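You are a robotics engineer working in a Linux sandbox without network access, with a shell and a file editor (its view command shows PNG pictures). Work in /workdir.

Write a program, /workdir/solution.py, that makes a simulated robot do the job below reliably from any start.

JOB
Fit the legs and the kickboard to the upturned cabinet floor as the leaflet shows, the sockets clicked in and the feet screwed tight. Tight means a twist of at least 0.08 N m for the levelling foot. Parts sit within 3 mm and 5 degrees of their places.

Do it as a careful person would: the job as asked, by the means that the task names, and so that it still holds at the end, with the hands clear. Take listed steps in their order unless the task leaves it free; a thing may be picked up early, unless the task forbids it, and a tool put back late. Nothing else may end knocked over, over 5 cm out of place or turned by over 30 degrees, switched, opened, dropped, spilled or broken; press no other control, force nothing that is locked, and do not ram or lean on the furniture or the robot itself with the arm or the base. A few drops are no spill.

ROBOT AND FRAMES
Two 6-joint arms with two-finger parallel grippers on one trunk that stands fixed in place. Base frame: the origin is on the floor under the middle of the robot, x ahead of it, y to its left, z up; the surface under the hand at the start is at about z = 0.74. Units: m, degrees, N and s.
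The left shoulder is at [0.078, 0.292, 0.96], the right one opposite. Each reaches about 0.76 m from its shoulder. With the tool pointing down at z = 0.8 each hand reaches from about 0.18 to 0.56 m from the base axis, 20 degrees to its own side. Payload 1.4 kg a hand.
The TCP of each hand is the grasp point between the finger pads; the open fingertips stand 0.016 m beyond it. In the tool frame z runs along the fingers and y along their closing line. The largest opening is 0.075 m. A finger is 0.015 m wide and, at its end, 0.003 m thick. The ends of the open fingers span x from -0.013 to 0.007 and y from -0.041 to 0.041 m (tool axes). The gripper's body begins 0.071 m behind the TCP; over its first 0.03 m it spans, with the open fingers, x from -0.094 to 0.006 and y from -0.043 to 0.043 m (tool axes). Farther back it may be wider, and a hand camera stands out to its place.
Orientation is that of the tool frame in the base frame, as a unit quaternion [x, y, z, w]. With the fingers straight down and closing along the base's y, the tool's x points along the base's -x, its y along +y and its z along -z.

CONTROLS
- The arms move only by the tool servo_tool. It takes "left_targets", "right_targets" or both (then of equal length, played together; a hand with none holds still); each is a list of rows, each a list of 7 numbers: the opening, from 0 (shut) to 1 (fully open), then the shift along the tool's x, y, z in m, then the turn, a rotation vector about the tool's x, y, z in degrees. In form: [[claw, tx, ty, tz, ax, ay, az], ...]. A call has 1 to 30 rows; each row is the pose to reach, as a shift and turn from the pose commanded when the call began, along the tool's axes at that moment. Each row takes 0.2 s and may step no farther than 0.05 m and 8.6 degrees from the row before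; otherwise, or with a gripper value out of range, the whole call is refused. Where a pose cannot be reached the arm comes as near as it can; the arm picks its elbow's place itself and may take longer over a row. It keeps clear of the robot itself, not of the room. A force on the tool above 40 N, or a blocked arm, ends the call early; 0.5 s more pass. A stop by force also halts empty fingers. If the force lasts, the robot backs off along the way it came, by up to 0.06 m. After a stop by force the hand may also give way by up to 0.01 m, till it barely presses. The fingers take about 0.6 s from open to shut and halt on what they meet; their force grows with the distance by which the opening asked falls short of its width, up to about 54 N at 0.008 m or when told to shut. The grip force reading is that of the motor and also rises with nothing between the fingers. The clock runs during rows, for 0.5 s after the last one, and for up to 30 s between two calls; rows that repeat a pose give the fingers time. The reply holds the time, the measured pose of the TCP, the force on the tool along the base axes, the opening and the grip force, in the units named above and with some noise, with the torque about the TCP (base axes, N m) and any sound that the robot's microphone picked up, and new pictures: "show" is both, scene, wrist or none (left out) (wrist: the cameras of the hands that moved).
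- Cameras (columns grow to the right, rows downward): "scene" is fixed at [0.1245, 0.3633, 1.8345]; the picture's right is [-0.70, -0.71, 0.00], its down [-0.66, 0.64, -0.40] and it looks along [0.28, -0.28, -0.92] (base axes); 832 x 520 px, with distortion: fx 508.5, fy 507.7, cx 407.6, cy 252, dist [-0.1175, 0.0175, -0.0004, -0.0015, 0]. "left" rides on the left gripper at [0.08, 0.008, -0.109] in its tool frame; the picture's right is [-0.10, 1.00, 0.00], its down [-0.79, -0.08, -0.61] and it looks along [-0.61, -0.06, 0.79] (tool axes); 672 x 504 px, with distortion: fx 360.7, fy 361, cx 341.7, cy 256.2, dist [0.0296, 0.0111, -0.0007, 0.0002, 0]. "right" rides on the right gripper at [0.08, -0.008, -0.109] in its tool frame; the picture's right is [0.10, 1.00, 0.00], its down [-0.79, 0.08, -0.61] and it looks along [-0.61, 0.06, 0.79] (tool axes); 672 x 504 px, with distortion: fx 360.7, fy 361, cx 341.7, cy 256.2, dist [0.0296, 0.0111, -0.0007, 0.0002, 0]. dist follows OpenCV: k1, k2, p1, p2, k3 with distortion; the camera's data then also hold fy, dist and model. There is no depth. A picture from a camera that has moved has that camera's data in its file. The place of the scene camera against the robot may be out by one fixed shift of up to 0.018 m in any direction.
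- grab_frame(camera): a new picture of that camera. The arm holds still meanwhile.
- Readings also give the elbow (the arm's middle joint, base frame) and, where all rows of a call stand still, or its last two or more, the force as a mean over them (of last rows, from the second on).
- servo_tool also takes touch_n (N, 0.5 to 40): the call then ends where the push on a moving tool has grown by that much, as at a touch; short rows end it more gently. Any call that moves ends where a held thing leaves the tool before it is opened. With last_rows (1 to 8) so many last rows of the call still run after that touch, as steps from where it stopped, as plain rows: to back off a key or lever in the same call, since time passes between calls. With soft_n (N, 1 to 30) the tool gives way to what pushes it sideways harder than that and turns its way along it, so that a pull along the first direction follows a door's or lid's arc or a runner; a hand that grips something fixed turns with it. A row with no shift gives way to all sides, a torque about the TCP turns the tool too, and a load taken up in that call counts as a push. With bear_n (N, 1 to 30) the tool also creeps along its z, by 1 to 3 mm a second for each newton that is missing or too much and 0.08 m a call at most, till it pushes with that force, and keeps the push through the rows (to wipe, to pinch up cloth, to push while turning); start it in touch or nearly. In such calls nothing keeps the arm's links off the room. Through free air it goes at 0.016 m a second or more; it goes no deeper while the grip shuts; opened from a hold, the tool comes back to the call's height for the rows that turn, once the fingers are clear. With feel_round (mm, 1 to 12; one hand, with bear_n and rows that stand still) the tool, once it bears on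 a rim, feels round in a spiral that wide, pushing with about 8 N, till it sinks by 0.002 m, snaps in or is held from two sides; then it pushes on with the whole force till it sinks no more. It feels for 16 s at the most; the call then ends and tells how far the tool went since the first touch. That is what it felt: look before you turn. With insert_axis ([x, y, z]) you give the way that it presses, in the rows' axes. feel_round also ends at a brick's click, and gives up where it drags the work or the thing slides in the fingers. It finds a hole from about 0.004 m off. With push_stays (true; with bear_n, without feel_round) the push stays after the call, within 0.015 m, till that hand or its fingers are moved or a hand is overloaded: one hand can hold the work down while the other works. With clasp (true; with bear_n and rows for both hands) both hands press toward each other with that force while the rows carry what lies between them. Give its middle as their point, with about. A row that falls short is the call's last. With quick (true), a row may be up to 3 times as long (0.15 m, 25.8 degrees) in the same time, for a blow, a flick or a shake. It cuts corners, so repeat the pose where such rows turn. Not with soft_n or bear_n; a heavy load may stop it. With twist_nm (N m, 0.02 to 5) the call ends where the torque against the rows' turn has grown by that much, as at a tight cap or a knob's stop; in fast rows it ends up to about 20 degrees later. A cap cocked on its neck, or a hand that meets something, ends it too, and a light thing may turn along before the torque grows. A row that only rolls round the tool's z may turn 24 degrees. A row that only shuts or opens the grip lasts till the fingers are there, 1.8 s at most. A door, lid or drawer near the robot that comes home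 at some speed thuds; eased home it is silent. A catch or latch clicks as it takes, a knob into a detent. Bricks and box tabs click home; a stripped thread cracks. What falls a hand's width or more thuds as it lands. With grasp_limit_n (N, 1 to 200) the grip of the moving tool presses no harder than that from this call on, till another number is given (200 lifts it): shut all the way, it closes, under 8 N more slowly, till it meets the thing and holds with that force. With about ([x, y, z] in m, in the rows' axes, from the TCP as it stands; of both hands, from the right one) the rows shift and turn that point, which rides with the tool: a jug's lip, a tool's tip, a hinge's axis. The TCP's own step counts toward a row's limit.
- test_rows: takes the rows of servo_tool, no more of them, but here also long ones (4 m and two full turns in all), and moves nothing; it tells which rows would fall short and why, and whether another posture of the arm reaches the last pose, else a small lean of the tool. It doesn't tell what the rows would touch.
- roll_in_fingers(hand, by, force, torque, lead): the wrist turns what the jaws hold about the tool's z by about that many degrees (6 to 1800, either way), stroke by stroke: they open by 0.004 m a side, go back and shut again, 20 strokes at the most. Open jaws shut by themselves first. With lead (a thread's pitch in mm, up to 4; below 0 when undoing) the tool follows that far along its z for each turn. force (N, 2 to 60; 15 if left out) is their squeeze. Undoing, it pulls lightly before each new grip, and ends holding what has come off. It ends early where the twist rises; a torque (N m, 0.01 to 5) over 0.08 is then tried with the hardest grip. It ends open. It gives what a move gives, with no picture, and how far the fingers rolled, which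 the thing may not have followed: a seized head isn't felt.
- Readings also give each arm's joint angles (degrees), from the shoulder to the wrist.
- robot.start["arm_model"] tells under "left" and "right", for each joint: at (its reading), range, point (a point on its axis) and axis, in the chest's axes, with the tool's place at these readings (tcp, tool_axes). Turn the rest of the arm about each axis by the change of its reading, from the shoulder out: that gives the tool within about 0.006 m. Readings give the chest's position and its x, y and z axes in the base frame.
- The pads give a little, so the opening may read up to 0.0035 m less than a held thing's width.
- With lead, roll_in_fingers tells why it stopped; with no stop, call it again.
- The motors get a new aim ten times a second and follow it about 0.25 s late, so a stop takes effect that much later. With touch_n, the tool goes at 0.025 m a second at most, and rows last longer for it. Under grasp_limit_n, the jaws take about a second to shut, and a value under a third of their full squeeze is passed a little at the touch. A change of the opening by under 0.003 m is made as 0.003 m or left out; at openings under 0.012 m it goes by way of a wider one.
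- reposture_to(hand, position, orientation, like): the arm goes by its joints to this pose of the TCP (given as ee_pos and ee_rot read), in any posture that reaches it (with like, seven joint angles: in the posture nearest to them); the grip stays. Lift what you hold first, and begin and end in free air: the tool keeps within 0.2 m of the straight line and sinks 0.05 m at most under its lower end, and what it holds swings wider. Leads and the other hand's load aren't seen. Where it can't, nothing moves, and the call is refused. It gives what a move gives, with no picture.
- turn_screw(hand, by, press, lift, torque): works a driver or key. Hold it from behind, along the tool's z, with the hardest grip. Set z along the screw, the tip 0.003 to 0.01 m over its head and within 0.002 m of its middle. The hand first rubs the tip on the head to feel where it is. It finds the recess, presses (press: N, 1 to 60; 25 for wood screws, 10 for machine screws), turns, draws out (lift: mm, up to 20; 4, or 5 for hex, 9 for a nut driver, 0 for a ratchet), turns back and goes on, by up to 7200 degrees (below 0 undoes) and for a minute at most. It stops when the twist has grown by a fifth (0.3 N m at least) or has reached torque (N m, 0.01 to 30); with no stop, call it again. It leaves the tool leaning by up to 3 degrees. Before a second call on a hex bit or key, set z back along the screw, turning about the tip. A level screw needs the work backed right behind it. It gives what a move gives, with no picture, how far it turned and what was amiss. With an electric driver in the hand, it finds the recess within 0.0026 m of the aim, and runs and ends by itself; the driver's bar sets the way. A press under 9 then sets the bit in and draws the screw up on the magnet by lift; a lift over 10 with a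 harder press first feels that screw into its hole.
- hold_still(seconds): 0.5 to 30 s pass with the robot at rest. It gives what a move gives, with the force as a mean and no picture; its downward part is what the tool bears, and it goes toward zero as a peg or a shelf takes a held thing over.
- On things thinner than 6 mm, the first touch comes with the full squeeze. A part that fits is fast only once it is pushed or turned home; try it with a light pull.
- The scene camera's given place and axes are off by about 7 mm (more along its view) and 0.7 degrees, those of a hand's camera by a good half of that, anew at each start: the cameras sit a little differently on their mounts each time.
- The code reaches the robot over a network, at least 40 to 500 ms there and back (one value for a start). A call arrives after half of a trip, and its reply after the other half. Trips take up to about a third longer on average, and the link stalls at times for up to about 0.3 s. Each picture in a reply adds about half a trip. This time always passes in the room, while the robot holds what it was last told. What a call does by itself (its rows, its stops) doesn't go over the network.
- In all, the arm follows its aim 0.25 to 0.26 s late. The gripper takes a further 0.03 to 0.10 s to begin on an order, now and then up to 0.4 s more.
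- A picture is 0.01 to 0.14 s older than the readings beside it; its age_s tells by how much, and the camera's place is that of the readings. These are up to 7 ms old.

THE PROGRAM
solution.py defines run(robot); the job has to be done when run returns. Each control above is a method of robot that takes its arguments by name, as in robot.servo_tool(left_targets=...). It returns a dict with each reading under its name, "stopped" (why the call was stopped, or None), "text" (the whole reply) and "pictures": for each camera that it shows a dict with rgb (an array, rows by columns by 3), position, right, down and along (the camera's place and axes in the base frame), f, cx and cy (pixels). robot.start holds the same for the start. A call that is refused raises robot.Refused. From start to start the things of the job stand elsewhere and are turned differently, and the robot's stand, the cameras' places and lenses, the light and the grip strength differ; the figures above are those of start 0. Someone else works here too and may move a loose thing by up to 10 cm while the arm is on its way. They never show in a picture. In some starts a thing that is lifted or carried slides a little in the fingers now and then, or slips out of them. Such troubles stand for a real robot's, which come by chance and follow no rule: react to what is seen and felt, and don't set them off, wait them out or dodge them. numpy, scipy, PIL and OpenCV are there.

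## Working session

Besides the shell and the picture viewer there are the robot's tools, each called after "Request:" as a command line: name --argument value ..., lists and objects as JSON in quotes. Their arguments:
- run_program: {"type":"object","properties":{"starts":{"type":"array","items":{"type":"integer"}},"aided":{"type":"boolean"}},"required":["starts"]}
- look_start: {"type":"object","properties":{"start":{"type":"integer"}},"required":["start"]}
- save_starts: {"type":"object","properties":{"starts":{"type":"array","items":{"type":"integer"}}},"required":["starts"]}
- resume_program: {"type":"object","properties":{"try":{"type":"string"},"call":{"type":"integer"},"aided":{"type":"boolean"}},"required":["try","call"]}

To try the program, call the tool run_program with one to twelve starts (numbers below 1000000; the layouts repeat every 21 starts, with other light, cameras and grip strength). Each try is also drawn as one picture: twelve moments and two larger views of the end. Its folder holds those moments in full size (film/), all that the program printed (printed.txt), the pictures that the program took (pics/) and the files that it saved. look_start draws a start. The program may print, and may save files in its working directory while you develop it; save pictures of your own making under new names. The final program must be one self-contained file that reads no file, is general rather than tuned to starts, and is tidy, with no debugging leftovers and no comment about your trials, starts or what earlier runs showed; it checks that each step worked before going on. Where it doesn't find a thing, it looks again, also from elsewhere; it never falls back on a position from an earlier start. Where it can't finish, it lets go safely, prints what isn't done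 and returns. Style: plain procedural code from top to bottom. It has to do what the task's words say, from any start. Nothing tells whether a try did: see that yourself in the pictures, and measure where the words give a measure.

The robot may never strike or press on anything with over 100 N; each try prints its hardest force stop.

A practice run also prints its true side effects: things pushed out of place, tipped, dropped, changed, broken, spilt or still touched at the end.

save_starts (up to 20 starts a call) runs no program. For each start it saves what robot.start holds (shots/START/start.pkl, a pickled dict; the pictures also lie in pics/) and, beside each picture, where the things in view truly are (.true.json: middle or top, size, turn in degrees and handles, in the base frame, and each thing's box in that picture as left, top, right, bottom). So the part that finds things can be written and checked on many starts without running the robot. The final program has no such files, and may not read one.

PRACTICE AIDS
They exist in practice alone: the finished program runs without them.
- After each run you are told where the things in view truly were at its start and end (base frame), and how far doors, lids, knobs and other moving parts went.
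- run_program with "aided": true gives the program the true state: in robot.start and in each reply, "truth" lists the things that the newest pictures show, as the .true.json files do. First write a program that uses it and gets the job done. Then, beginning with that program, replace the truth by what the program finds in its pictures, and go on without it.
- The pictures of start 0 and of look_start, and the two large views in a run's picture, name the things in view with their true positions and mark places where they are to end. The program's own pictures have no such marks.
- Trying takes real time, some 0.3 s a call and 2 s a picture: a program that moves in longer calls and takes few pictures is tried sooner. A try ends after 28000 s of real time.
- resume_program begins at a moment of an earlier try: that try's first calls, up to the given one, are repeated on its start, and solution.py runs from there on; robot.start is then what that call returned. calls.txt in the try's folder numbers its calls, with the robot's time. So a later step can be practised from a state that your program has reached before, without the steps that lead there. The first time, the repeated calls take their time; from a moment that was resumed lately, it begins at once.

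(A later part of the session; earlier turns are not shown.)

```bash
cd /workdir; cat src/p30_arm.py src/p40_moving.py
```

```text
# ---------------------------------------------------------------- arm geometry

SHOULDER = {hand: np.array([0.06, 0.3 * SIDE[hand], 0.9599]) for hand in HANDS}
LOWEST = np.array([-100, -50, 24, -84, 6, -114]) * DEG
HIGHEST = np.array([125, 114, 168, 84, 174, 114]) * DEG
MIDWAY = np.array([20, 30, 90, 40, 90, 0]) * DEG
DOWN = np.diag([-1.0, 1.0, -1.0])
# Carries poses as an arm reads them to where they are; the robot doesn't stand quite level.
STANCE = {hand: np.eye(4) for hand in HANDS}


def chain(hand, q):
    """Tool pose, joint places and joint axes; q may hold many postures."""
    side, q = SIDE[hand], np.asarray(q)
    base = STANCE[hand][:3, :3] @ rot_z(-side * q[..., 0])
    upper = base @ rot_y(q[..., 1])
    fore = upper @ rot_y(q[..., 2] - np.pi / 2)
    wrist = fore @ rot_y(q[..., 3])
    swung = wrist @ rot_z(side * (q[..., 4] - np.pi / 2))
    rolled = swung @ rot_x(-side * q[..., 5])
    links = [0 * base[..., 0], 0.02 * base[..., 0], 0.264 * upper[..., 2],
             fore @ (0.245, 0, 0.06), 0.074 * wrist[..., 0], 0 * base[..., 0]]
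    places = apply(STANCE[hand], SHOULDER[hand]) + np.cumsum(np.stack(links, -2), -2)
    axes = np.stack([-side * base[..., 2], base[..., 1], base[..., 1], base[..., 1],
                     side * wrist[..., 2], -side * swung[..., 0]], -2)
    tool = frame(rolled @ rot_y(np.pi / 2), places[..., 5, :] + rolled @ (0.1663, 0, -0.044))
    return tool, places, axes


def tool_at(hand, q):
    return chain(hand, q)[0]


def jacobian(hand, q, point=None):
    tool, places, axes = chain(hand, q)
    return np.vstack([np.cross(axes, (tool[:3, 3] if point is None else point) - places).T, axes.T])


def joints_for(hand, tool):
    """The posture for each tool pose; the elbow comes out straight where it is too far."""
    tool = inverse(STANCE[hand]) @ tool
    side, turn = SIDE[hand], tool[..., :3, :3]
    centre = tool[..., :3, 3] - turn @ (0.044, 0, 0.1663) - SHOULDER[hand]
    bearing = np.arctan2(centre[..., 1], centre[..., 0])
    local = rot_z(-bearing) @ turn
    dip = wrap(np.arctan2(-local[..., 2, 2], local[..., 0, 2]) - np.pi / 2) + np.pi / 2
    swing = np.arcsin(np.clip(local[..., 1, 2], -1, 1))
    rest = rot_z(-swing) @ rot_y(-dip) @ local
    roll = np.arctan2(rest[..., 2, 1], rest[..., 1, 1])
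    out = np.hypot(centre[..., 0], centre[..., 1]) - 0.02 - 0.074 * np.cos(dip)
    up = centre[..., 2] + 0.074 * np.sin(dip)
    upper, fore = 0.264, np.hypot(0.245, 0.06)
    bend = np.arccos(np.clip((out ** 2 + up ** 2 - upper ** 2 - fore ** 2) / (2 * upper * fore),
                             -1, 1))
    lift = np.arctan2(out, up) - np.arctan2(fore * np.sin(bend), upper + fore * np.cos(bend))
    elbow = bend + np.arctan2(0.06, 0.245)
    return np.stack([-side * bearing, lift, elbow, dip - lift - elbow + np.pi / 2,
                     np.pi / 2 + side * swing, -side * roll], -1)


def leeway(q):
    """The angle that is left to the nearest joint limit."""
    return np.minimum(q - LOWEST, HIGHEST - q).min(-1)


def bearing_of(hand, point):
    away = point - SHOULDER[hand]
    return np.arctan2(away[..., 1], away[..., 0])


def hand_turn(yaw, pitch, lean=0.0):
    """Fingers down, pitched away from the camera's side, then turned about the vertical."""
    return rot_z(yaw) @ rot_y(-np.asarray(pitch)) @ rot_x(lean) @ DOWN


def weight_torques(hand, q):
    tool, places, axes = chain(hand, q)
    middles = (places[..., 1:4, :] + places[..., 2:5, :]) / 2
    masses = [(1.47, middles[..., 0, :], 2), (0.98, middles[..., 1, :], 3),
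              (0.47, middles[..., 2, :], 4), (1.0, places[..., 5, :] + 0.07 * tool[..., :3, 2], 6)]
    return sum((np.cross(point[..., None, :] - places, -9.8 * mass * UP) * axes).sum(-1)
               * (np.arange(6) < carriers) for mass, point, carriers in masses)


# An arm's errors: joint offsets, the camera's seat, sag per N m, joint gains, and its stance.
ERRORS = np.r_[np.zeros(12), np.array([0, 0.02, 0.12, 0.4, 0.15, 0]) * DEG, np.zeros(11)]
ERROR_SPREAD = np.r_[np.full(6, 1.6 * DEG), spread(3, 0.6),
                     np.array([0.01, 0.03, 0.1, 0.3, 0.5, 0.01]) * DEG, np.full(6, 0.003),
                     0.002, 0.002, 0.004, 0.6 * DEG, 0.9 * DEG]
PLAY = np.array([0.15, 0.02, 0.0, 0.09, 0.13, 0.07]) * DEG


def joint_error(hand, q, way, errors):
    """True minus read joint angles; way tells to which side each motor pulls."""
    return (errors[:6] + errors[12:18] * weight_torques(hand, q) + errors[18:24] * (q - MIDWAY)
            - PLAY * way)


def stance_of(hand, errors):
    return moved(frame(place=SHOULDER[hand]), np.r_[errors[24:], 0]) @ frame(place=-SHOULDER[hand])


# ---------------------------------------------------------------- moving

WORLD = {}
ARMS = {}
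STIFFNESS = np.array([80.0, 80.0, 80.0, 12.0, 10.0, 10.0])
FRICTION = np.array([0.42, 1.35, 1.05, 1.05, 0.95, 0.68]) * DEG
RUN_UP = np.array([1.0, 1.8, 1.5, -3.0, 1.6, 1.3]) * DEG
WIDEST = 0.075


def picture_pose(picture):
    turn = Rotation.from_matrix(np.c_[picture["right"], picture["down"], picture["along"]])
    return frame(turn.as_matrix(), picture["position"])


def read_joints(hand, reply):
    """The joint readings, sharpened by the finer reading of the tool's pose."""
    q = np.array(reply[hand + "_joint angles"])[[0, 1, 3, 4, 5, 6]] * DEG
    read = STANCE[hand] @ frame(Rotation.from_quat(reply[hand + "_ee_rot"]).as_matrix(),
                                reply[hand + "_ee_pos"])
    scale = spread(0.1, 0.08)
    rows = np.vstack([jacobian(hand, q) / scale[:, None], np.eye(6) / (0.04 * DEG)])
    misses = np.r_[step_between(tool_at(hand, q), read) / scale, np.zeros(6)]
    return q + np.linalg.lstsq(rows, misses, rcond=None)[0]


def begin(robot):
    WORLD.update(robot=robot, reply=robot.start, things=[], sightings=[], sounds="", floor=None,
                 views=[], random=np.random.default_rng(0),
                 white={hand: np.full(3, 180.0) for hand in HANDS})
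    for hand in HANDS:
        STANCE[hand] = np.eye(4)
        q = read_joints(hand, robot.start)
        ARMS[hand] = {
            "q": q, "aim": q, "way": np.zeros(6), "claw": 1.0, "held": None, "opening": WIDEST,
            "errors": ERRORS.copy(), "drag": np.c_[np.zeros(6), FRICTION],
            "doubt": np.tile(np.diag([0.7, 0.2]) ** 2, (6, 1, 1)),
            "picture": robot.start["pictures"][hand],
            "seat": inverse(tool_at(hand, q)) @ picture_pose(robot.start["pictures"][hand])}


def note(reply):
    """Take over the readings of a reply."""
    WORLD["reply"] = reply
    WORLD["sounds"] += str(reply.get("heard") or "")
    for hand, arm in ARMS.items():
        arm["q"] = read_joints(hand, reply)
        arm["opening"] = reply[hand + "_opening"]
        lag = arm["aim"] - arm["q"] - arm["drag"][:, 0]
        arm["way"] = np.tanh(3 * lag / FRICTION)
    return reply


def posture(hand):
    """The true joint angles."""
    arm = ARMS[hand]
    return arm["q"] + joint_error(hand, arm["q"], arm["way"], arm["errors"])


def tool_now(hand):
    return tool_at(hand, posture(hand))


def as_read(hand, q, way=0.0):
    errors = ARMS[hand]["errors"]
    return q - joint_error(hand, q - errors[:6], way, errors)


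def rows_through(hand, aims, pace):
    """The aims with as many more between them as the pace needs."""
    rows, last = [], ARMS[hand]["aim"]
    for aim in aims:
        ends = tool_at(hand, np.linspace(last, aim, 5))
        steps = np.array([step_between(a, b) for a, b in zip(ends, ends[1:])])
        size = 4 * max(np.linalg.norm(steps[:, :3], axis=1).max() / 0.042,
                       np.linalg.norm(steps[:, 3:], axis=1).max() / (7.5 * DEG))
        rows += list(np.linspace(last, aim, max(1, int(np.ceil(size / pace))) + 1)[1:])
        last = aim
    return rows


def send(hand, aims, claw=None, **options):
    """Play joint aims, one a row. After a stop the robot aims at where the arm stands."""
    arm = ARMS[hand]
    arm["claw"] = arm["claw"] if claw is None else float(np.clip(claw, 0, 1))
    aims = np.clip(aims, LOWEST - [3, 3, 6, 3, 3, 3] * np.array(DEG), HIGHEST + 3 * DEG)
    turned = np.abs(aims - arm["aim"]).sum(1).max()
    parts = np.array_split(aims, int(np.ceil(len(aims) / (30 if turned < 100 * DEG else 13))))
    for part in parts:
        steps = inverse(tool_at(hand, arm["aim"])) @ tool_at(hand, part)
        rows = np.c_[np.full(len(part), arm["claw"]), steps[:, :3, 3],
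                     vector_of(steps[:, :3, :3]) / DEG]
        extra = {k: v for k, v in options.items() if k != "show" or part is parts[-1]}
        reply = WORLD["robot"].servo_tool(**{hand + "_targets": rows.tolist()}, **extra)
        arm["aim"] = part[-1]
        if reply["stopped"]:
            arm["aim"] = read_joints(hand, reply)
            loosen(hand, 1.0)
            return note(reply)
        note(reply)
        if any(key.startswith(hand + " hand out of reach") for key in reply):
            return dict(take_aim(hand), stopped="out of reach", pictures={})
    return reply


def loosen(hand, degrees):
    """Allow for a change of what lies between the aims and the joints."""
    ARMS[hand]["doubt"][:, 0, 0] += degrees ** 2


def learn_drag(hand, before, way):
    """Update each joint's sag and friction from how far it trails its aim."""
    arm = ARMS[hand]
    went = (arm["q"] - before) / DEG
    for j in range(6):
        doubt = arm["doubt"][j] + np.diag([1.0, 0.3]) * min(0.004 + 0.004 * abs(went[j]), 0.08)
        side = np.sign(went[j]) if abs(went[j]) > 0.08 else way[j]
        row = np.array([1.0, side])
        miss = arm["aim"][j] - arm["q"][j] - row @ arm["drag"][j]
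        if side != 0 and (abs(went[j]) > 0.08 or miss * side > 0):
            gain = doubt @ row / (row @ doubt @ row + 0.2 ** 2)
            arm["drag"][j] += gain * miss
            doubt = doubt - np.outer(gain, row @ doubt)
        arm["drag"][j, 1] = np.clip(arm["drag"][j, 1], 0.5 * FRICTION[j], 1.6 * FRICTION[j])
        arm["doubt"][j] = doubt


def follow(hand, postures, pace=1.0, claw=None, load=0.0, free=True, rest=1, **options):
    """Move through true postures, leading each joint by its friction.

    load holds joint torques to add, for each posture or for all. Only free moves teach the drag.
    """
    arm = ARMS[hand]
    before, last, way, aims = arm["q"], posture(hand), np.zeros(6), []
    postures = np.atleast_2d(postures)
    for q, torque in zip(postures, np.broadcast_to(load, postures.shape)):
        moves = np.abs(q - last) > 0.1 * DEG
        way = np.where(moves, np.sign(q - last), way)
        side = np.where(way != 0, way, arm["way"])
        lead = arm["drag"][:, 0] + arm["drag"][:, 1] * (side + way) / 2 + torque / STIFFNESS
        if not aims and np.abs(q - last).max() > 2 * DEG and free:
            aims.append(before + lead)
        aims.append(as_read(hand, q, side) + lead)
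        last = np.where(moves, q, last)
    rows = rows_through(hand, aims[:1], 1.0) if len(aims) > len(postures) else []
    start, arm["aim"] = arm["aim"], rows[-1] if rows else arm["aim"]
    rows += rows_through(hand, aims[bool(rows):], pace)
    arm["aim"] = start
    reply = send(hand, np.array(rows + rows[-1:] * rest), claw, **options)
    if free and not reply["stopped"] and arm["q"][2] > 34 * DEG:
        learn_drag(hand, before, way)
    return reply


def straight(hand, start, goal, step=0.015):
    """Postures along the straight way between two tool poses, without the first."""
    change = step_between(start, goal)
    count = int(max(np.linalg.norm(change[:3]) / step, np.linalg.norm(change[3:]) / (6 * DEG))) + 1
    return joints_for(hand, np.array([moved(start, change * (i + 1) / count)
                                      for i in range(count)]))


def glide(hand, goal, pace=0.5, **options):
    return follow(hand, straight(hand, tool_now(hand), goal), pace, **options)


def run_in(hand, q, joints=1.0, **options):
    """Come down to a posture with a run-up for the joints; from rest they would jump."""
    start = q - joints * RUN_UP
    unhindered(hand, follow(hand, [start], 0.3))
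    return unhindered(hand, follow(hand, np.linspace(start, q, 6)[1:], rest=2, **options))


def trim(hand, point, miss, **options):
    """Make up for a level miss of a point by the wrist alone, which stops more exactly."""
    q = posture(hand)
    q[3:5] -= np.linalg.solve(jacobian(hand, q, point)[:2, 3:5], miss[:2])
    return run_in(hand, q, np.array([0, 0, 0, 0.6, 1, 0]), **options)


def set_claw(hand, opening, rows=4, **options):
    return send(hand, np.array([ARMS[hand]["aim"]] * rows), opening / WIDEST, **options)


def take_aim(hand, q=None):
    """Give the arm a known aim again, after a call that has shifted it by itself."""
    arm = ARMS[hand]
    aim = arm["q"] + arm["drag"][:, 0] if q is None else q
    tool = inverse(STANCE[hand]) @ tool_at(hand, aim)
    reply = WORLD["robot"].reposture_to(hand=hand, position=tool[:3, 3].tolist(),
                                        orientation=Rotation.from_matrix(tool[:3, :3]).as_quat()
                                        .tolist())
    arm["aim"] = aim
    return note(reply)
```

```bash
cd /workdir; cat src/p45_clearance.py src/p50_calibration.py
```

```text
# ---------------------------------------------------------------- keeping clear

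# What each thing takes up, in mm: middle, half sizes, and whether it is round about z.
BULK = {
    "socket": [((0, 0, 8), (29, 29, 8), False), ((0, 0, 27), (23, 23, 11), True)],
    "leg": [((0, 0, 47.5), (16, 16, 47.5), True)],
    "foot": [((0, 0, 15), (10, 10, 15), True), ((0, 0, 39), (17, 17, 9), True),
             ((0, 0, 56), (27, 27, 8), True)],
    "clip": [((0, 0, 8), (21, 21, 8), True), ((0, 29, 8), (10, 10, 8), False)],
    "floor": [((0, 0, -8), (170, 120, 8), False)],
    "board": [((0, 0, 57.5), (170, 8, 57.5), False), ((-115, -12, 38), (15, 5, 16), False),
              ((115, -12, 38), (15, 5, 16), False)],
    "stand": [((0, 0, 15), (69, 30, 15), False)],
    "block": [((0, 0, 21), (78, 78, 21), False)],
    "leaflet": [((0, 0, z + 19), (215, 97 - 0.36 * z, 19), False) for z in range(0, 265, 38)],
    "trunk": [((40, 0, 800), (146, 456, 58), False), ((-20, 0, 1300), (75, 75, 500), True)],
    "shoulders": [((60, y, 900), (72, 72, 120), True) for y in (-300, 300)],
}
TRUNK = {"kind": "trunk", "pose": np.eye(4)}


def finger_balls():
    balls = []
    for z, far, radius in ((14, -10, 2), (7, -13, 2), (0, -18, 2.5), (-8, -25, 3.5), (-17, -33, 5),
                           (-28, -42, 7), (-42, -55, 10), (-58, -85, 11)):
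        for x in np.linspace(7 - radius, far + radius, int(-far / (6 + radius)) + 2):
            balls.append((x, radius, z, radius))
    return np.array(balls) * MM


FINGER_BALLS = finger_balls()
BODY_BALLS = MM * np.array(
    [(x, y, -82, 14) for x in (-80, -56, -32, -8) for y in (-32, -11, 11, 32)]
    + [(-44, 0, -120, 34), (-44, 0, -160, 38), (15, 0, -125, 8), (35, 0, -122, 8),
       (55, 0, -119, 8), (85, -6, -114, 18), (85, 6, -114, 18)])


def skin(kind):
    """Points on a thing's surface."""
    points = []
    for middle, half, round_ in BULK[kind]:
        if round_:
            points.append(middle + prism(circle(half[0], 12), -half[2], half[2]))
            points.append(middle + layers((circle(half[0], 12), 0)))
        else:
            points.append(np.add(middle, box(*(np.linspace(-h, h, int(h / 12) + 2) for h in half))))
    return np.vstack(points) * MM


SKINS = {kind: skin(kind) for kind in ("socket", "leg", "foot", "clip", "board")}


def distance_to(thing, points):
    local = apply(inverse(thing["pose"]), points)
    nearest = np.inf
    for middle, half, round_ in BULK[thing["kind"]]:
        out = np.abs(local - np.array(middle) * MM)
        if round_:
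            out[..., 0], out[..., 1] = np.hypot(out[..., 0], out[..., 1]), -1.0
        out -= np.array(half) * MM
        gap = np.linalg.norm(np.maximum(out, 0), axis=-1) + np.minimum(out.max(-1), 0)
        nearest = np.minimum(nearest, gap)
    return nearest


def hand_balls(opening):
    finger = FINGER_BALLS + (0, opening / 2, 0, 0)
    return np.vstack([finger, finger * (1, -1, 1, 1), BODY_BALLS])


def arm_balls(hand, q):
    """Middles and radii of balls that cover the arm's links."""
    places = chain(hand, q)[1]
    spots = [(1, 0.5, 0.045), (1, 1.0, 0.06), (2, 0.25, 0.05), (2, 0.5, 0.04), (2, 0.75, 0.04),
             (2, 1.0, 0.045), (3, 0.6, 0.05)]
    middles = [places[..., j, :] * (1 - part) + places[..., j + 1, :] * part for j, part, _ in spots]
    return np.stack(middles, -2), np.array([radius for _, _, radius in spots])


def gaps(middles, radii, things, table=True):
    """The least distance of each row of balls from the things."""
    gap = (middles[..., 2] - radii).min(-1) - TABLE if table else np.ones(middles.shape[:-2])
    low, high = middles.min(-2), middles.max(-2)
    for thing in things:
        size = max(np.linalg.norm(m) + np.linalg.norm(h) for m, h, _ in BULK[thing["kind"]]) * MM
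        place = thing["pose"][:3, 3]
        near = np.linalg.norm(np.clip(place, low, high) - place, axis=-1) < size + 0.06
        if near.any():
            gap[near] = np.minimum(gap[near], (distance_to(thing, middles[near]) - radii).min(-1))
    return gap


def obstacles(*but):
    held = [arm["held"]["thing"] for arm in ARMS.values() if arm["held"]]
    return [t for t in WORLD["things"] if not any(t is other for other in list(but) + held)]


def other_hand(hand):
    return HANDS[hand == "left"]


def clearance(hand, postures, opening, things, load=np.zeros((0, 4))):
    """For each posture, how clear the arm is of the things, and of the robot by its readings."""
    balls = np.vstack([hand_balls(opening), load])
    own, sizes = arm_balls(hand, postures)
    middles = np.concatenate([apply(tool_at(hand, postures), balls[:, :3]), own], -2)
    gap = gaps(middles, np.r_[balls[:, 3], sizes], things + [TRUNK])
    postures = as_read(hand, postures)
    own, sizes = arm_balls(hand, postures)
    middles = apply(tool_at(hand, postures), balls[:, :3])
    body = [{"kind": kind, "pose": STANCE[hand]} for kind in ("trunk", "shoulders")]
    upper = np.linalg.norm(middles - own[:, :1], axis=-1) - balls[:, 3] - 0.055
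    return np.min([gap, gaps(middles, balls[:, 3], body, False) - 0.004, upper.min(-1),
                   gaps(own, sizes, body[:1], False)], 0)


def load_balls(hand):
    """Points that cover what the hand holds, as balls."""
    held = ARMS[hand]["held"]
    points = apply(held["grip"], SKINS[held["thing"]["kind"]]) if held else np.zeros((0, 3))
    return np.c_[points, np.zeros(len(points))]


def rough_balls(hand, q):
    """A few balls that cover the whole arm."""
    balls = MM * np.array([(-10, 0, -10, 50), (-44, 0, -75, 75), (-44, 0, -150, 45),
                           (30, 0, -120, 20), (80, 0, -114, 25)])
    return np.vstack([np.column_stack(arm_balls(hand, q)),
                      np.c_[apply(tool_at(hand, q), balls[:, :3]), balls[:, 3]]])


def room(hand, postures):
    """For each posture, how clear the arm and its load are of the things and the robot."""
    postures, opening = np.atleast_2d(postures), ARMS[hand]["opening"]
    held = ARMS[other_hand(hand)]["held"]
    loads = [dict(held["thing"], pose=part_now(other_hand(hand)))] if held else []
    gap = clearance(hand, postures, opening, obstacles() + loads, load_balls(hand))
    balls = np.vstack([hand_balls(opening), load_balls(hand)])
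    own, sizes = arm_balls(hand, postures)
    middles = np.concatenate([apply(tool_at(hand, postures), balls[:, :3]), own], -2)
    for *middle, radius in rough_balls(other_hand(hand), posture(other_hand(hand))):
        apart = np.linalg.norm(middles - middle, axis=-1) - np.r_[balls[:, 3], sizes] - radius
        gap = np.minimum(gap, apart.min(-1) - 0.01)
    return gap


def way_room(hand, postures, margin):
    """The least room along joint moves; near its ends the way needs no more than they have."""
    path = np.vstack([np.linspace(a, b, int(np.abs(a - b).max() / (2.5 * DEG)) + 2)
                      for a, b in zip(postures, postures[1:])])
    gap = room(hand, path)
    places = tool_at(hand, path)[:, :3, 3]
    need = np.full(len(path), margin)
    for end in (0, -1):
        apart = np.linalg.norm(places - places[end], axis=1) + 0.1 * np.abs(path - path[end]).max(1)
        need = np.minimum(need, gap[end] - 0.004 + 0.25 * apart)
    return (gap - need).min()


def lifted(hand, q, height):
    """The posture that has the hand and its load above that height, tipped as little as it can."""
    tool, _, axes = chain(hand, q)
    balls = np.vstack([hand_balls(ARMS[hand]["opening"]), load_balls(hand)])
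    outward = np.cross(axes[1], UP)
    for tip, back in sorted(product(range(0, 50, 4), range(0, 30, 2)), key=lambda c: c[0] + 3 * c[1]):
        pose = moved(tool, np.r_[-0.01 * back * outward, -tip * DEG * axes[1]])
        rise = height - (apply(pose, balls[:, :3])[:, 2] - balls[:, 3]).min()
        if rise <= 0 and not tip and not back:
            return q
        higher = joints_for(hand, shifted(pose, max(rise, 0) * UP))
        if leeway(higher) > min(leeway(q), 0):
            return higher
    return q


def ways_to(hand, goal):
    """Ways worth trying: over all that may stand on the table, unless the goal is near."""
    start = posture(hand)
    if np.abs(step_between(*tool_at(hand, np.array([start, goal]))) / spread(120, 25)).max() < 1:
        yield [start, goal]
    for height in (0.865, 0.9, 0.93, 0.97, 1.02):
        first, last = lifted(hand, start, height), lifted(hand, goal, height)
        yield [start, first, last, goal]
        yield [start, first, lifted(hand, (first + last) / 2, height), last, goal]
    for _ in range(60):
        height = WORLD["random"].uniform(0.87, 1.02)
        ends = [lifted(hand, q, height) for q in (start, goal)]
        between = np.clip(np.array(ends) + WORLD["random"].normal(0, 18 * DEG, (2, 6)), LOWEST, HIGHEST)
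        yield [start, ends[0], *between, ends[1], goal]


def plan_way(hand, goal, margin=0.03):
    """Postures that lead to the goal, raised as far as the things on the way need it."""
    best, most = None, -0.5 * margin
    for way in ways_to(hand, goal):
        spare = way_room(hand, way, margin)
        if spare > most:
            best, most = [b for a, b in zip(way, way[1:]) if np.abs(a - b).max() > 0] or [goal], spare
        if spare >= 0:
            break
    return best


def unhindered(hand, reply):
    if reply["stopped"]:
        raise RuntimeError("the %s arm was stopped: %s" % (hand, reply["stopped"]))
    return reply


def travel(hand, goal, pace=1.0, **options):
    """Go to a posture by a clear way."""
    way = plan_way(hand, goal)
    if way is None:
        raise RuntimeError("the %s arm has no clear way" % hand)
    reply = follow(hand, way, pace, **options)
    return unhindered(hand, reply)


def park(hand):
    goal = np.array([-35, -25, 75, 60, 90, 0]) * DEG
    if np.abs(posture(hand) - goal).max() > 6 * DEG:
        travel(hand, goal)


# ---------------------------------------------------------------- the floor, and calibration by it

FLOOR_TOP = TABLE + 0.016
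SEATS = np.array([(-115, -75, 0), (115, -75, 0), (-115, 52, 0), (115, 52, 0)]) * MM
HOLES = np.array([seat + (x * MM, y * MM, 0) for seat in SEATS for x, y in PEGS])


def camera_at(hand, q, way, errors):
    tool = inverse(STANCE[hand]) @ tool_at(hand, q + joint_error(hand, q, way, errors))
    return stance_of(hand, errors) @ tool @ frame(turn_of(errors[9:12]), errors[6:9]) @ ARMS[hand]["seat"]


def place_view(view):
    """Put a hand camera's view where the present calibration has it."""
    hand, errors = view["hand"], ARMS[view["hand"]]["errors"]
    view["pose"] = camera_at(hand, view["q"], view["way"], errors)
    view["tool"] = tool_at(hand, view["q"] + joint_error(hand, view["q"], view["way"], errors))
    view["own"] = hand_things(view["tool"], view["opening"]) + view["beside"]
    return view


def arm_things(hand):
    """Shapes that cover an arm in the other hand's pictures."""
    balls = rough_balls(hand, posture(hand))
    return hand_things(tool_now(hand), ARMS[hand]["opening"]) + [
        {"kind": "link", "pose": frame(place=ball[:3])} for ball in np.delete(balls, 7, 0)]


def hand_view(hand, reply=None):
    """The view in a reply, or a new one."""
    pictures = reply["pictures"] if reply else {}
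    if hand not in pictures:
        pictures = WORLD["robot"].grab_frame(camera=hand)["pictures"]
    arm = ARMS[hand]
    view = make_view(pictures[hand], None, WORLD["white"][hand])
    q = joints_for(hand, STANCE[hand] @ picture_pose(pictures[hand]) @ inverse(arm["seat"]))
    return place_view(dict(view, hand=hand, q=q, way=arm["way"], opening=arm["opening"],
                           beside=arm_things(other_hand(hand))))


def view_from(hand, q):
    """The view that a posture would give, without a new picture."""
    view = make_view(ARMS[hand]["picture"], None, WORLD["white"][hand])
    return place_view(dict(view, hand=hand, q=as_read(hand, q), way=0.0,
                           opening=ARMS[hand]["opening"], beside=arm_things(other_hand(hand))))


def floor_things(pose):
    return [{"kind": "floor", "pose": pose}] + [
        {"kind": "holes", "pose": pose @ frame(place=seat)} for seat in SEATS]


def dark_dots(view, height, radius):
    """Pixels of the dark dots that could be round holes of that radius at that height."""
    grey = cv2.GaussianBlur(view["rgb"].mean(2), (0, 0), 0.7)
    size = 2 * int(radius * view["f"][0] / (view["pose"][2, 3] - height) * 1.6) + 7
    ground = cv2.morphologyEx(grey, cv2.MORPH_CLOSE,
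                              cv2.getStructuringElement(cv2.MORPH_ELLIPSE, (size, size)))
    _, _, stats, middles = cv2.connectedComponentsWithStats((grey < 0.72 * ground).astype(np.uint8))
    rays = to_rays(view, middles)
    depth = (view["pose"][2, 3] - height) / np.maximum(-rays[:, 2], 0.05)
    area = np.pi * (radius * view["f"][0] / depth) ** 2 * np.maximum(-rays[:, 2], 0.05)
    filled = stats[:, 4] > 0.4 * stats[:, 2] * stats[:, 3]
    return middles[filled & (stats[:, 4] > 0.3 * area) & (stats[:, 4] < 2.5 * area)]


def floor_guesses(view):
    """Floor poses that would explain the holes in a view, the likeliest first."""
    pixels = dark_dots(view, FLOOR_TOP, 0.0047)
    if len(pixels) < 6:
        return []
    dots = on_level(view, pixels, FLOOR_TOP)
    first, second = np.nonzero(np.triu(np.abs(cdist(dots, dots) - 0.0566) < 0.008))
    middles = (dots[first] + dots[second]) / 2
    middles = middles[(np.abs(cdist(middles, dots) - 0.0283) < 0.005).sum(1) >= 3]
    found = {}
    for (a, b), (k, l) in product(combinations(middles, 2), permutations(SEATS, 2)):
        if abs(np.linalg.norm(a - b) / np.linalg.norm(k - l) - 1) < 0.12:
            turn = rot_z(np.arctan2(*(b - a)[1::-1]) - np.arctan2(*(l - k)[1::-1]))
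            pose = frame(turn, (a + b) / 2 - turn @ (k + l) / 2)
            apart = cdist(apply(pose, HOLES), dots)
            holes = np.nonzero(apart.min(1) < 0.014)[0]
            if len(holes) >= 6:
                found[tuple(zip(holes, apart.argmin(1)[holes]))] = pose
    guesses = []
    for pairs in sorted(found, key=len, reverse=True)[:6]:
        holes, seen = np.array(pairs).T
        pose = found[pairs]
        for width in (8, 4, 2, 1, 1):
            points = apply(pose, HOLES[holes])
            miss = pixels[seen] - project(view, points)
            weight = np.tile(1 / (1 + (miss ** 2).sum(1) / width ** 2), 2)
            rows = np.vstack([edge_rows(view, points, np.tile(normal, (len(points), 1)), pose[:3, 3])
                              for normal in np.eye(2)])
            pose = moved(pose, np.linalg.solve((rows.T * weight) @ rows
                                               + np.diag(spread(10, 2) ** -2),
                                               rows.T @ (weight * miss.T.ravel())))
        guesses.append(pose)
    return guesses


def sight_floor(view):
    """The floor's fit in a view: from where it is known to be, else from its holes."""
    others = [t for t in obstacles(WORLD["floor"]) if t["kind"] in SHAPES]
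    if WORLD["floor"]:
        fit = fit_edges([view], floor_things(WORLD["floor"]["pose"]), others, spread(15, 2), (8, 4, 2, 2))
        if fit["share"] > 0.7 and fit["count"] > 80:
            return fit
    fits = [fit_edges([view], floor_things(guess), others, spread(15, 2), (8, 4, 2))
            for guess in floor_guesses(view)]
    fits = [fit for fit in fits if fit["share"] > 0.58 and fit["count"] > 60]
    return max(fits, key=lambda fit: fit["count"] * fit["share"], default=None)


def balance_white(view, pose):
    """Scale a camera's colours so that the floor comes out white."""
    spots = apply(pose, box(np.linspace(-0.16, 0.16, 17), np.linspace(-0.11, 0.11, 12), [0]))
    pixels = project(view, spots)
    pixels = pixels[inside_picture(view, pixels, 2)].astype(int)
    colours = view["rgb"][pixels[:, 1], pixels[:, 0]]
    level = colours.sum(1)
    white = np.median(colours[level >= np.percentile(level, 60)], 0)
    WORLD["white"][view["hand"]] *= white
    view["rgb"] /= white


def add_sighting(view, fit):
    """Keep where the floor puts the camera, and how sure that is."""
    arm = fit["pose"][:3, 3] - view["pose"][:3, 3]
    carry = np.block([[np.eye(3), np.cross(arm, np.eye(3)).T], [np.zeros((3, 3)), np.eye(3)]])
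    doubt = carry @ np.linalg.inv(fit["info"] / 4 + np.diag(spread(50, 10) ** -2)) @ carry.T
    rows = jacobian(view["hand"], view["q"], view["pose"][:3, 3])
    doubt += rows @ rows.T * (0.06 * DEG) ** 2 + np.diag(spread(0.2, 0.03) ** 2)
    WORLD["sightings"].append({
        "hand": view["hand"], "q": view["q"], "way": view["way"],
        "camera": inverse(fit["pose"]) @ view["pose"],
        "weight": np.linalg.cholesky(np.linalg.inv(doubt)).T})


def calibrate():
    """Fit both arms' errors and the floor's place to all sightings."""
    start = WORLD["floor"]["pose"]
    count = len(ERRORS)
    groups = [(hand, k * count, {key: np.array([s[key] for s in WORLD["sightings"]
                                                 if s["hand"] == hand])
                                 for key in ("q", "way", "camera", "weight")})
              for k, hand in enumerate(HANDS)]

    def floor_of(x):
        return frame(rot_z(yaw_of(start) + 0.1 * x[-1]),
                     (*(start[:2, 3] + 0.1 * x[-3:-1]), FLOOR_TOP))

    def misses(x):
        parts = [x]
        for hand, at, seen in groups:
            if len(seen["q"]):
                cameras = camera_at(hand, seen["q"], seen["way"],
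                                    ERRORS + ERROR_SPREAD * x[at:at + count])
                miss = (seen["weight"] @ step_between(cameras, floor_of(x) @ seen["camera"])[..., None])
                parts.append((miss / (1 + (miss ** 2).sum(1, keepdims=True) / 40) ** 0.35).ravel())
        return np.concatenate(parts)

    x = np.concatenate([(ARMS[hand]["errors"] - ERRORS) / ERROR_SPREAD for hand in HANDS]
                       + [np.zeros(3)])
    x = least_squares(misses, x, method="lm", max_nfev=12 * len(x), xtol=1e-4, ftol=1e-4).x
    for hand, at, _ in groups:
        ARMS[hand]["errors"] = ERRORS + ERROR_SPREAD * x[at:at + count]
        STANCE[hand] = stance_of(hand, ARMS[hand]["errors"])
    move_floor(floor_of(x))


def move_floor(pose):
    change = pose @ inverse(WORLD["floor"]["pose"])
    for thing in WORLD["things"]:
        if "seat" in thing:
            thing["pose"] = change @ thing["pose"]
    WORLD["floor"]["pose"] = pose


def know_floor(view, fit):
    """Begin with a level floor where a first view has it."""
    eye, place = view["pose"][:3, 3], fit["pose"][:3, 3]
    place = eye + (place - eye) * (FLOOR_TOP - eye[2]) / (place[2] - eye[2])
    WORLD["floor"] = {"kind": "floor", "pose": frame(rot_z(yaw_of(fit["pose"])), place)}
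    WORLD["things"].append(WORLD["floor"])


def lookouts(hand, point, distances, count):
    """Random postures from which the camera has the point, or one each, clear of the fingers."""
    random = WORLD["random"]
    turns = hand_turn(bearing_of(hand, point) + random.uniform(-80, 80, count) * DEG,
                      random.uniform(-35, 70, count) * DEG, random.uniform(-35, 35, count) * DEG)
    spots = np.c_[random.uniform(-0.3, 0.3, count), random.uniform(-0.42, -0.15, count),
                  np.ones(count)]
    spots = apply(ARMS[hand]["seat"], unit(spots) * random.uniform(*distances, (count, 1)))
    postures = joints_for(hand, frame(turns, point - (turns @ spots[..., None])[..., 0]))
    return postures[leeway(postures) > 3 * DEG]


def high_and_clear(hand, postures, height):
    """Those postures that keep the hand above all that may stand on the table."""
    tips = apply(tool_at(hand, postures), hand_balls(WIDEST)[:, :3])
    postures = postures[(tips[..., 2] - 0.8 * np.maximum(tips[..., 0] - 0.55, 0)).min(1) > height]
    postures = postures[postures[:, 2] > 38 * DEG]
    return postures[room(hand, postures) > 0.04]


def calibration_tour(hand, count=12):
    """Look at the floor from postures that differ as much as they can."""
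    middle = WORLD["floor"]["pose"][:3, 3] if WORLD["floor"] else np.array([0.38, 0.06, FLOOR_TOP])
    postures = high_and_clear(hand, lookouts(hand, middle, (0.28, 0.42), 4000), 0.935)
    postures = postures[tool_at(hand, postures)[:, 2, 2] < -np.cos(50 * DEG)]
    scale = np.array([3.0, 1.5, 1.0, 1.0, 1.5, 0.7])
    chosen = [np.argmin(np.abs((postures - np.median(postures, 0)) * scale).sum(1))]
    while len(chosen) < count:
        chosen.append(np.argmax(cdist(postures * scale, postures[chosen] * scale).min(1)))
    todo, seen = list(postures[chosen]), 0
    while todo:
        near = int(np.argmin([np.abs(q - posture(hand)).sum() for q in todo])) if seen else 0
        view = hand_view(hand, travel(hand, todo.pop(near), rest=2, show="wrist"))
        fit = sight_floor(view)
        if fit is None:
            continue
        if not WORLD["floor"]:
            know_floor(view, fit)
        if not seen:
            balance_white(view, fit["pose"])
        seen += 1
        add_sighting(view, fit)
        calibrate()
        WORLD["views"].append(view)
    if seen < count // 2:
        raise RuntimeError("the %s camera doesn't find the cabinet floor" % hand)
```

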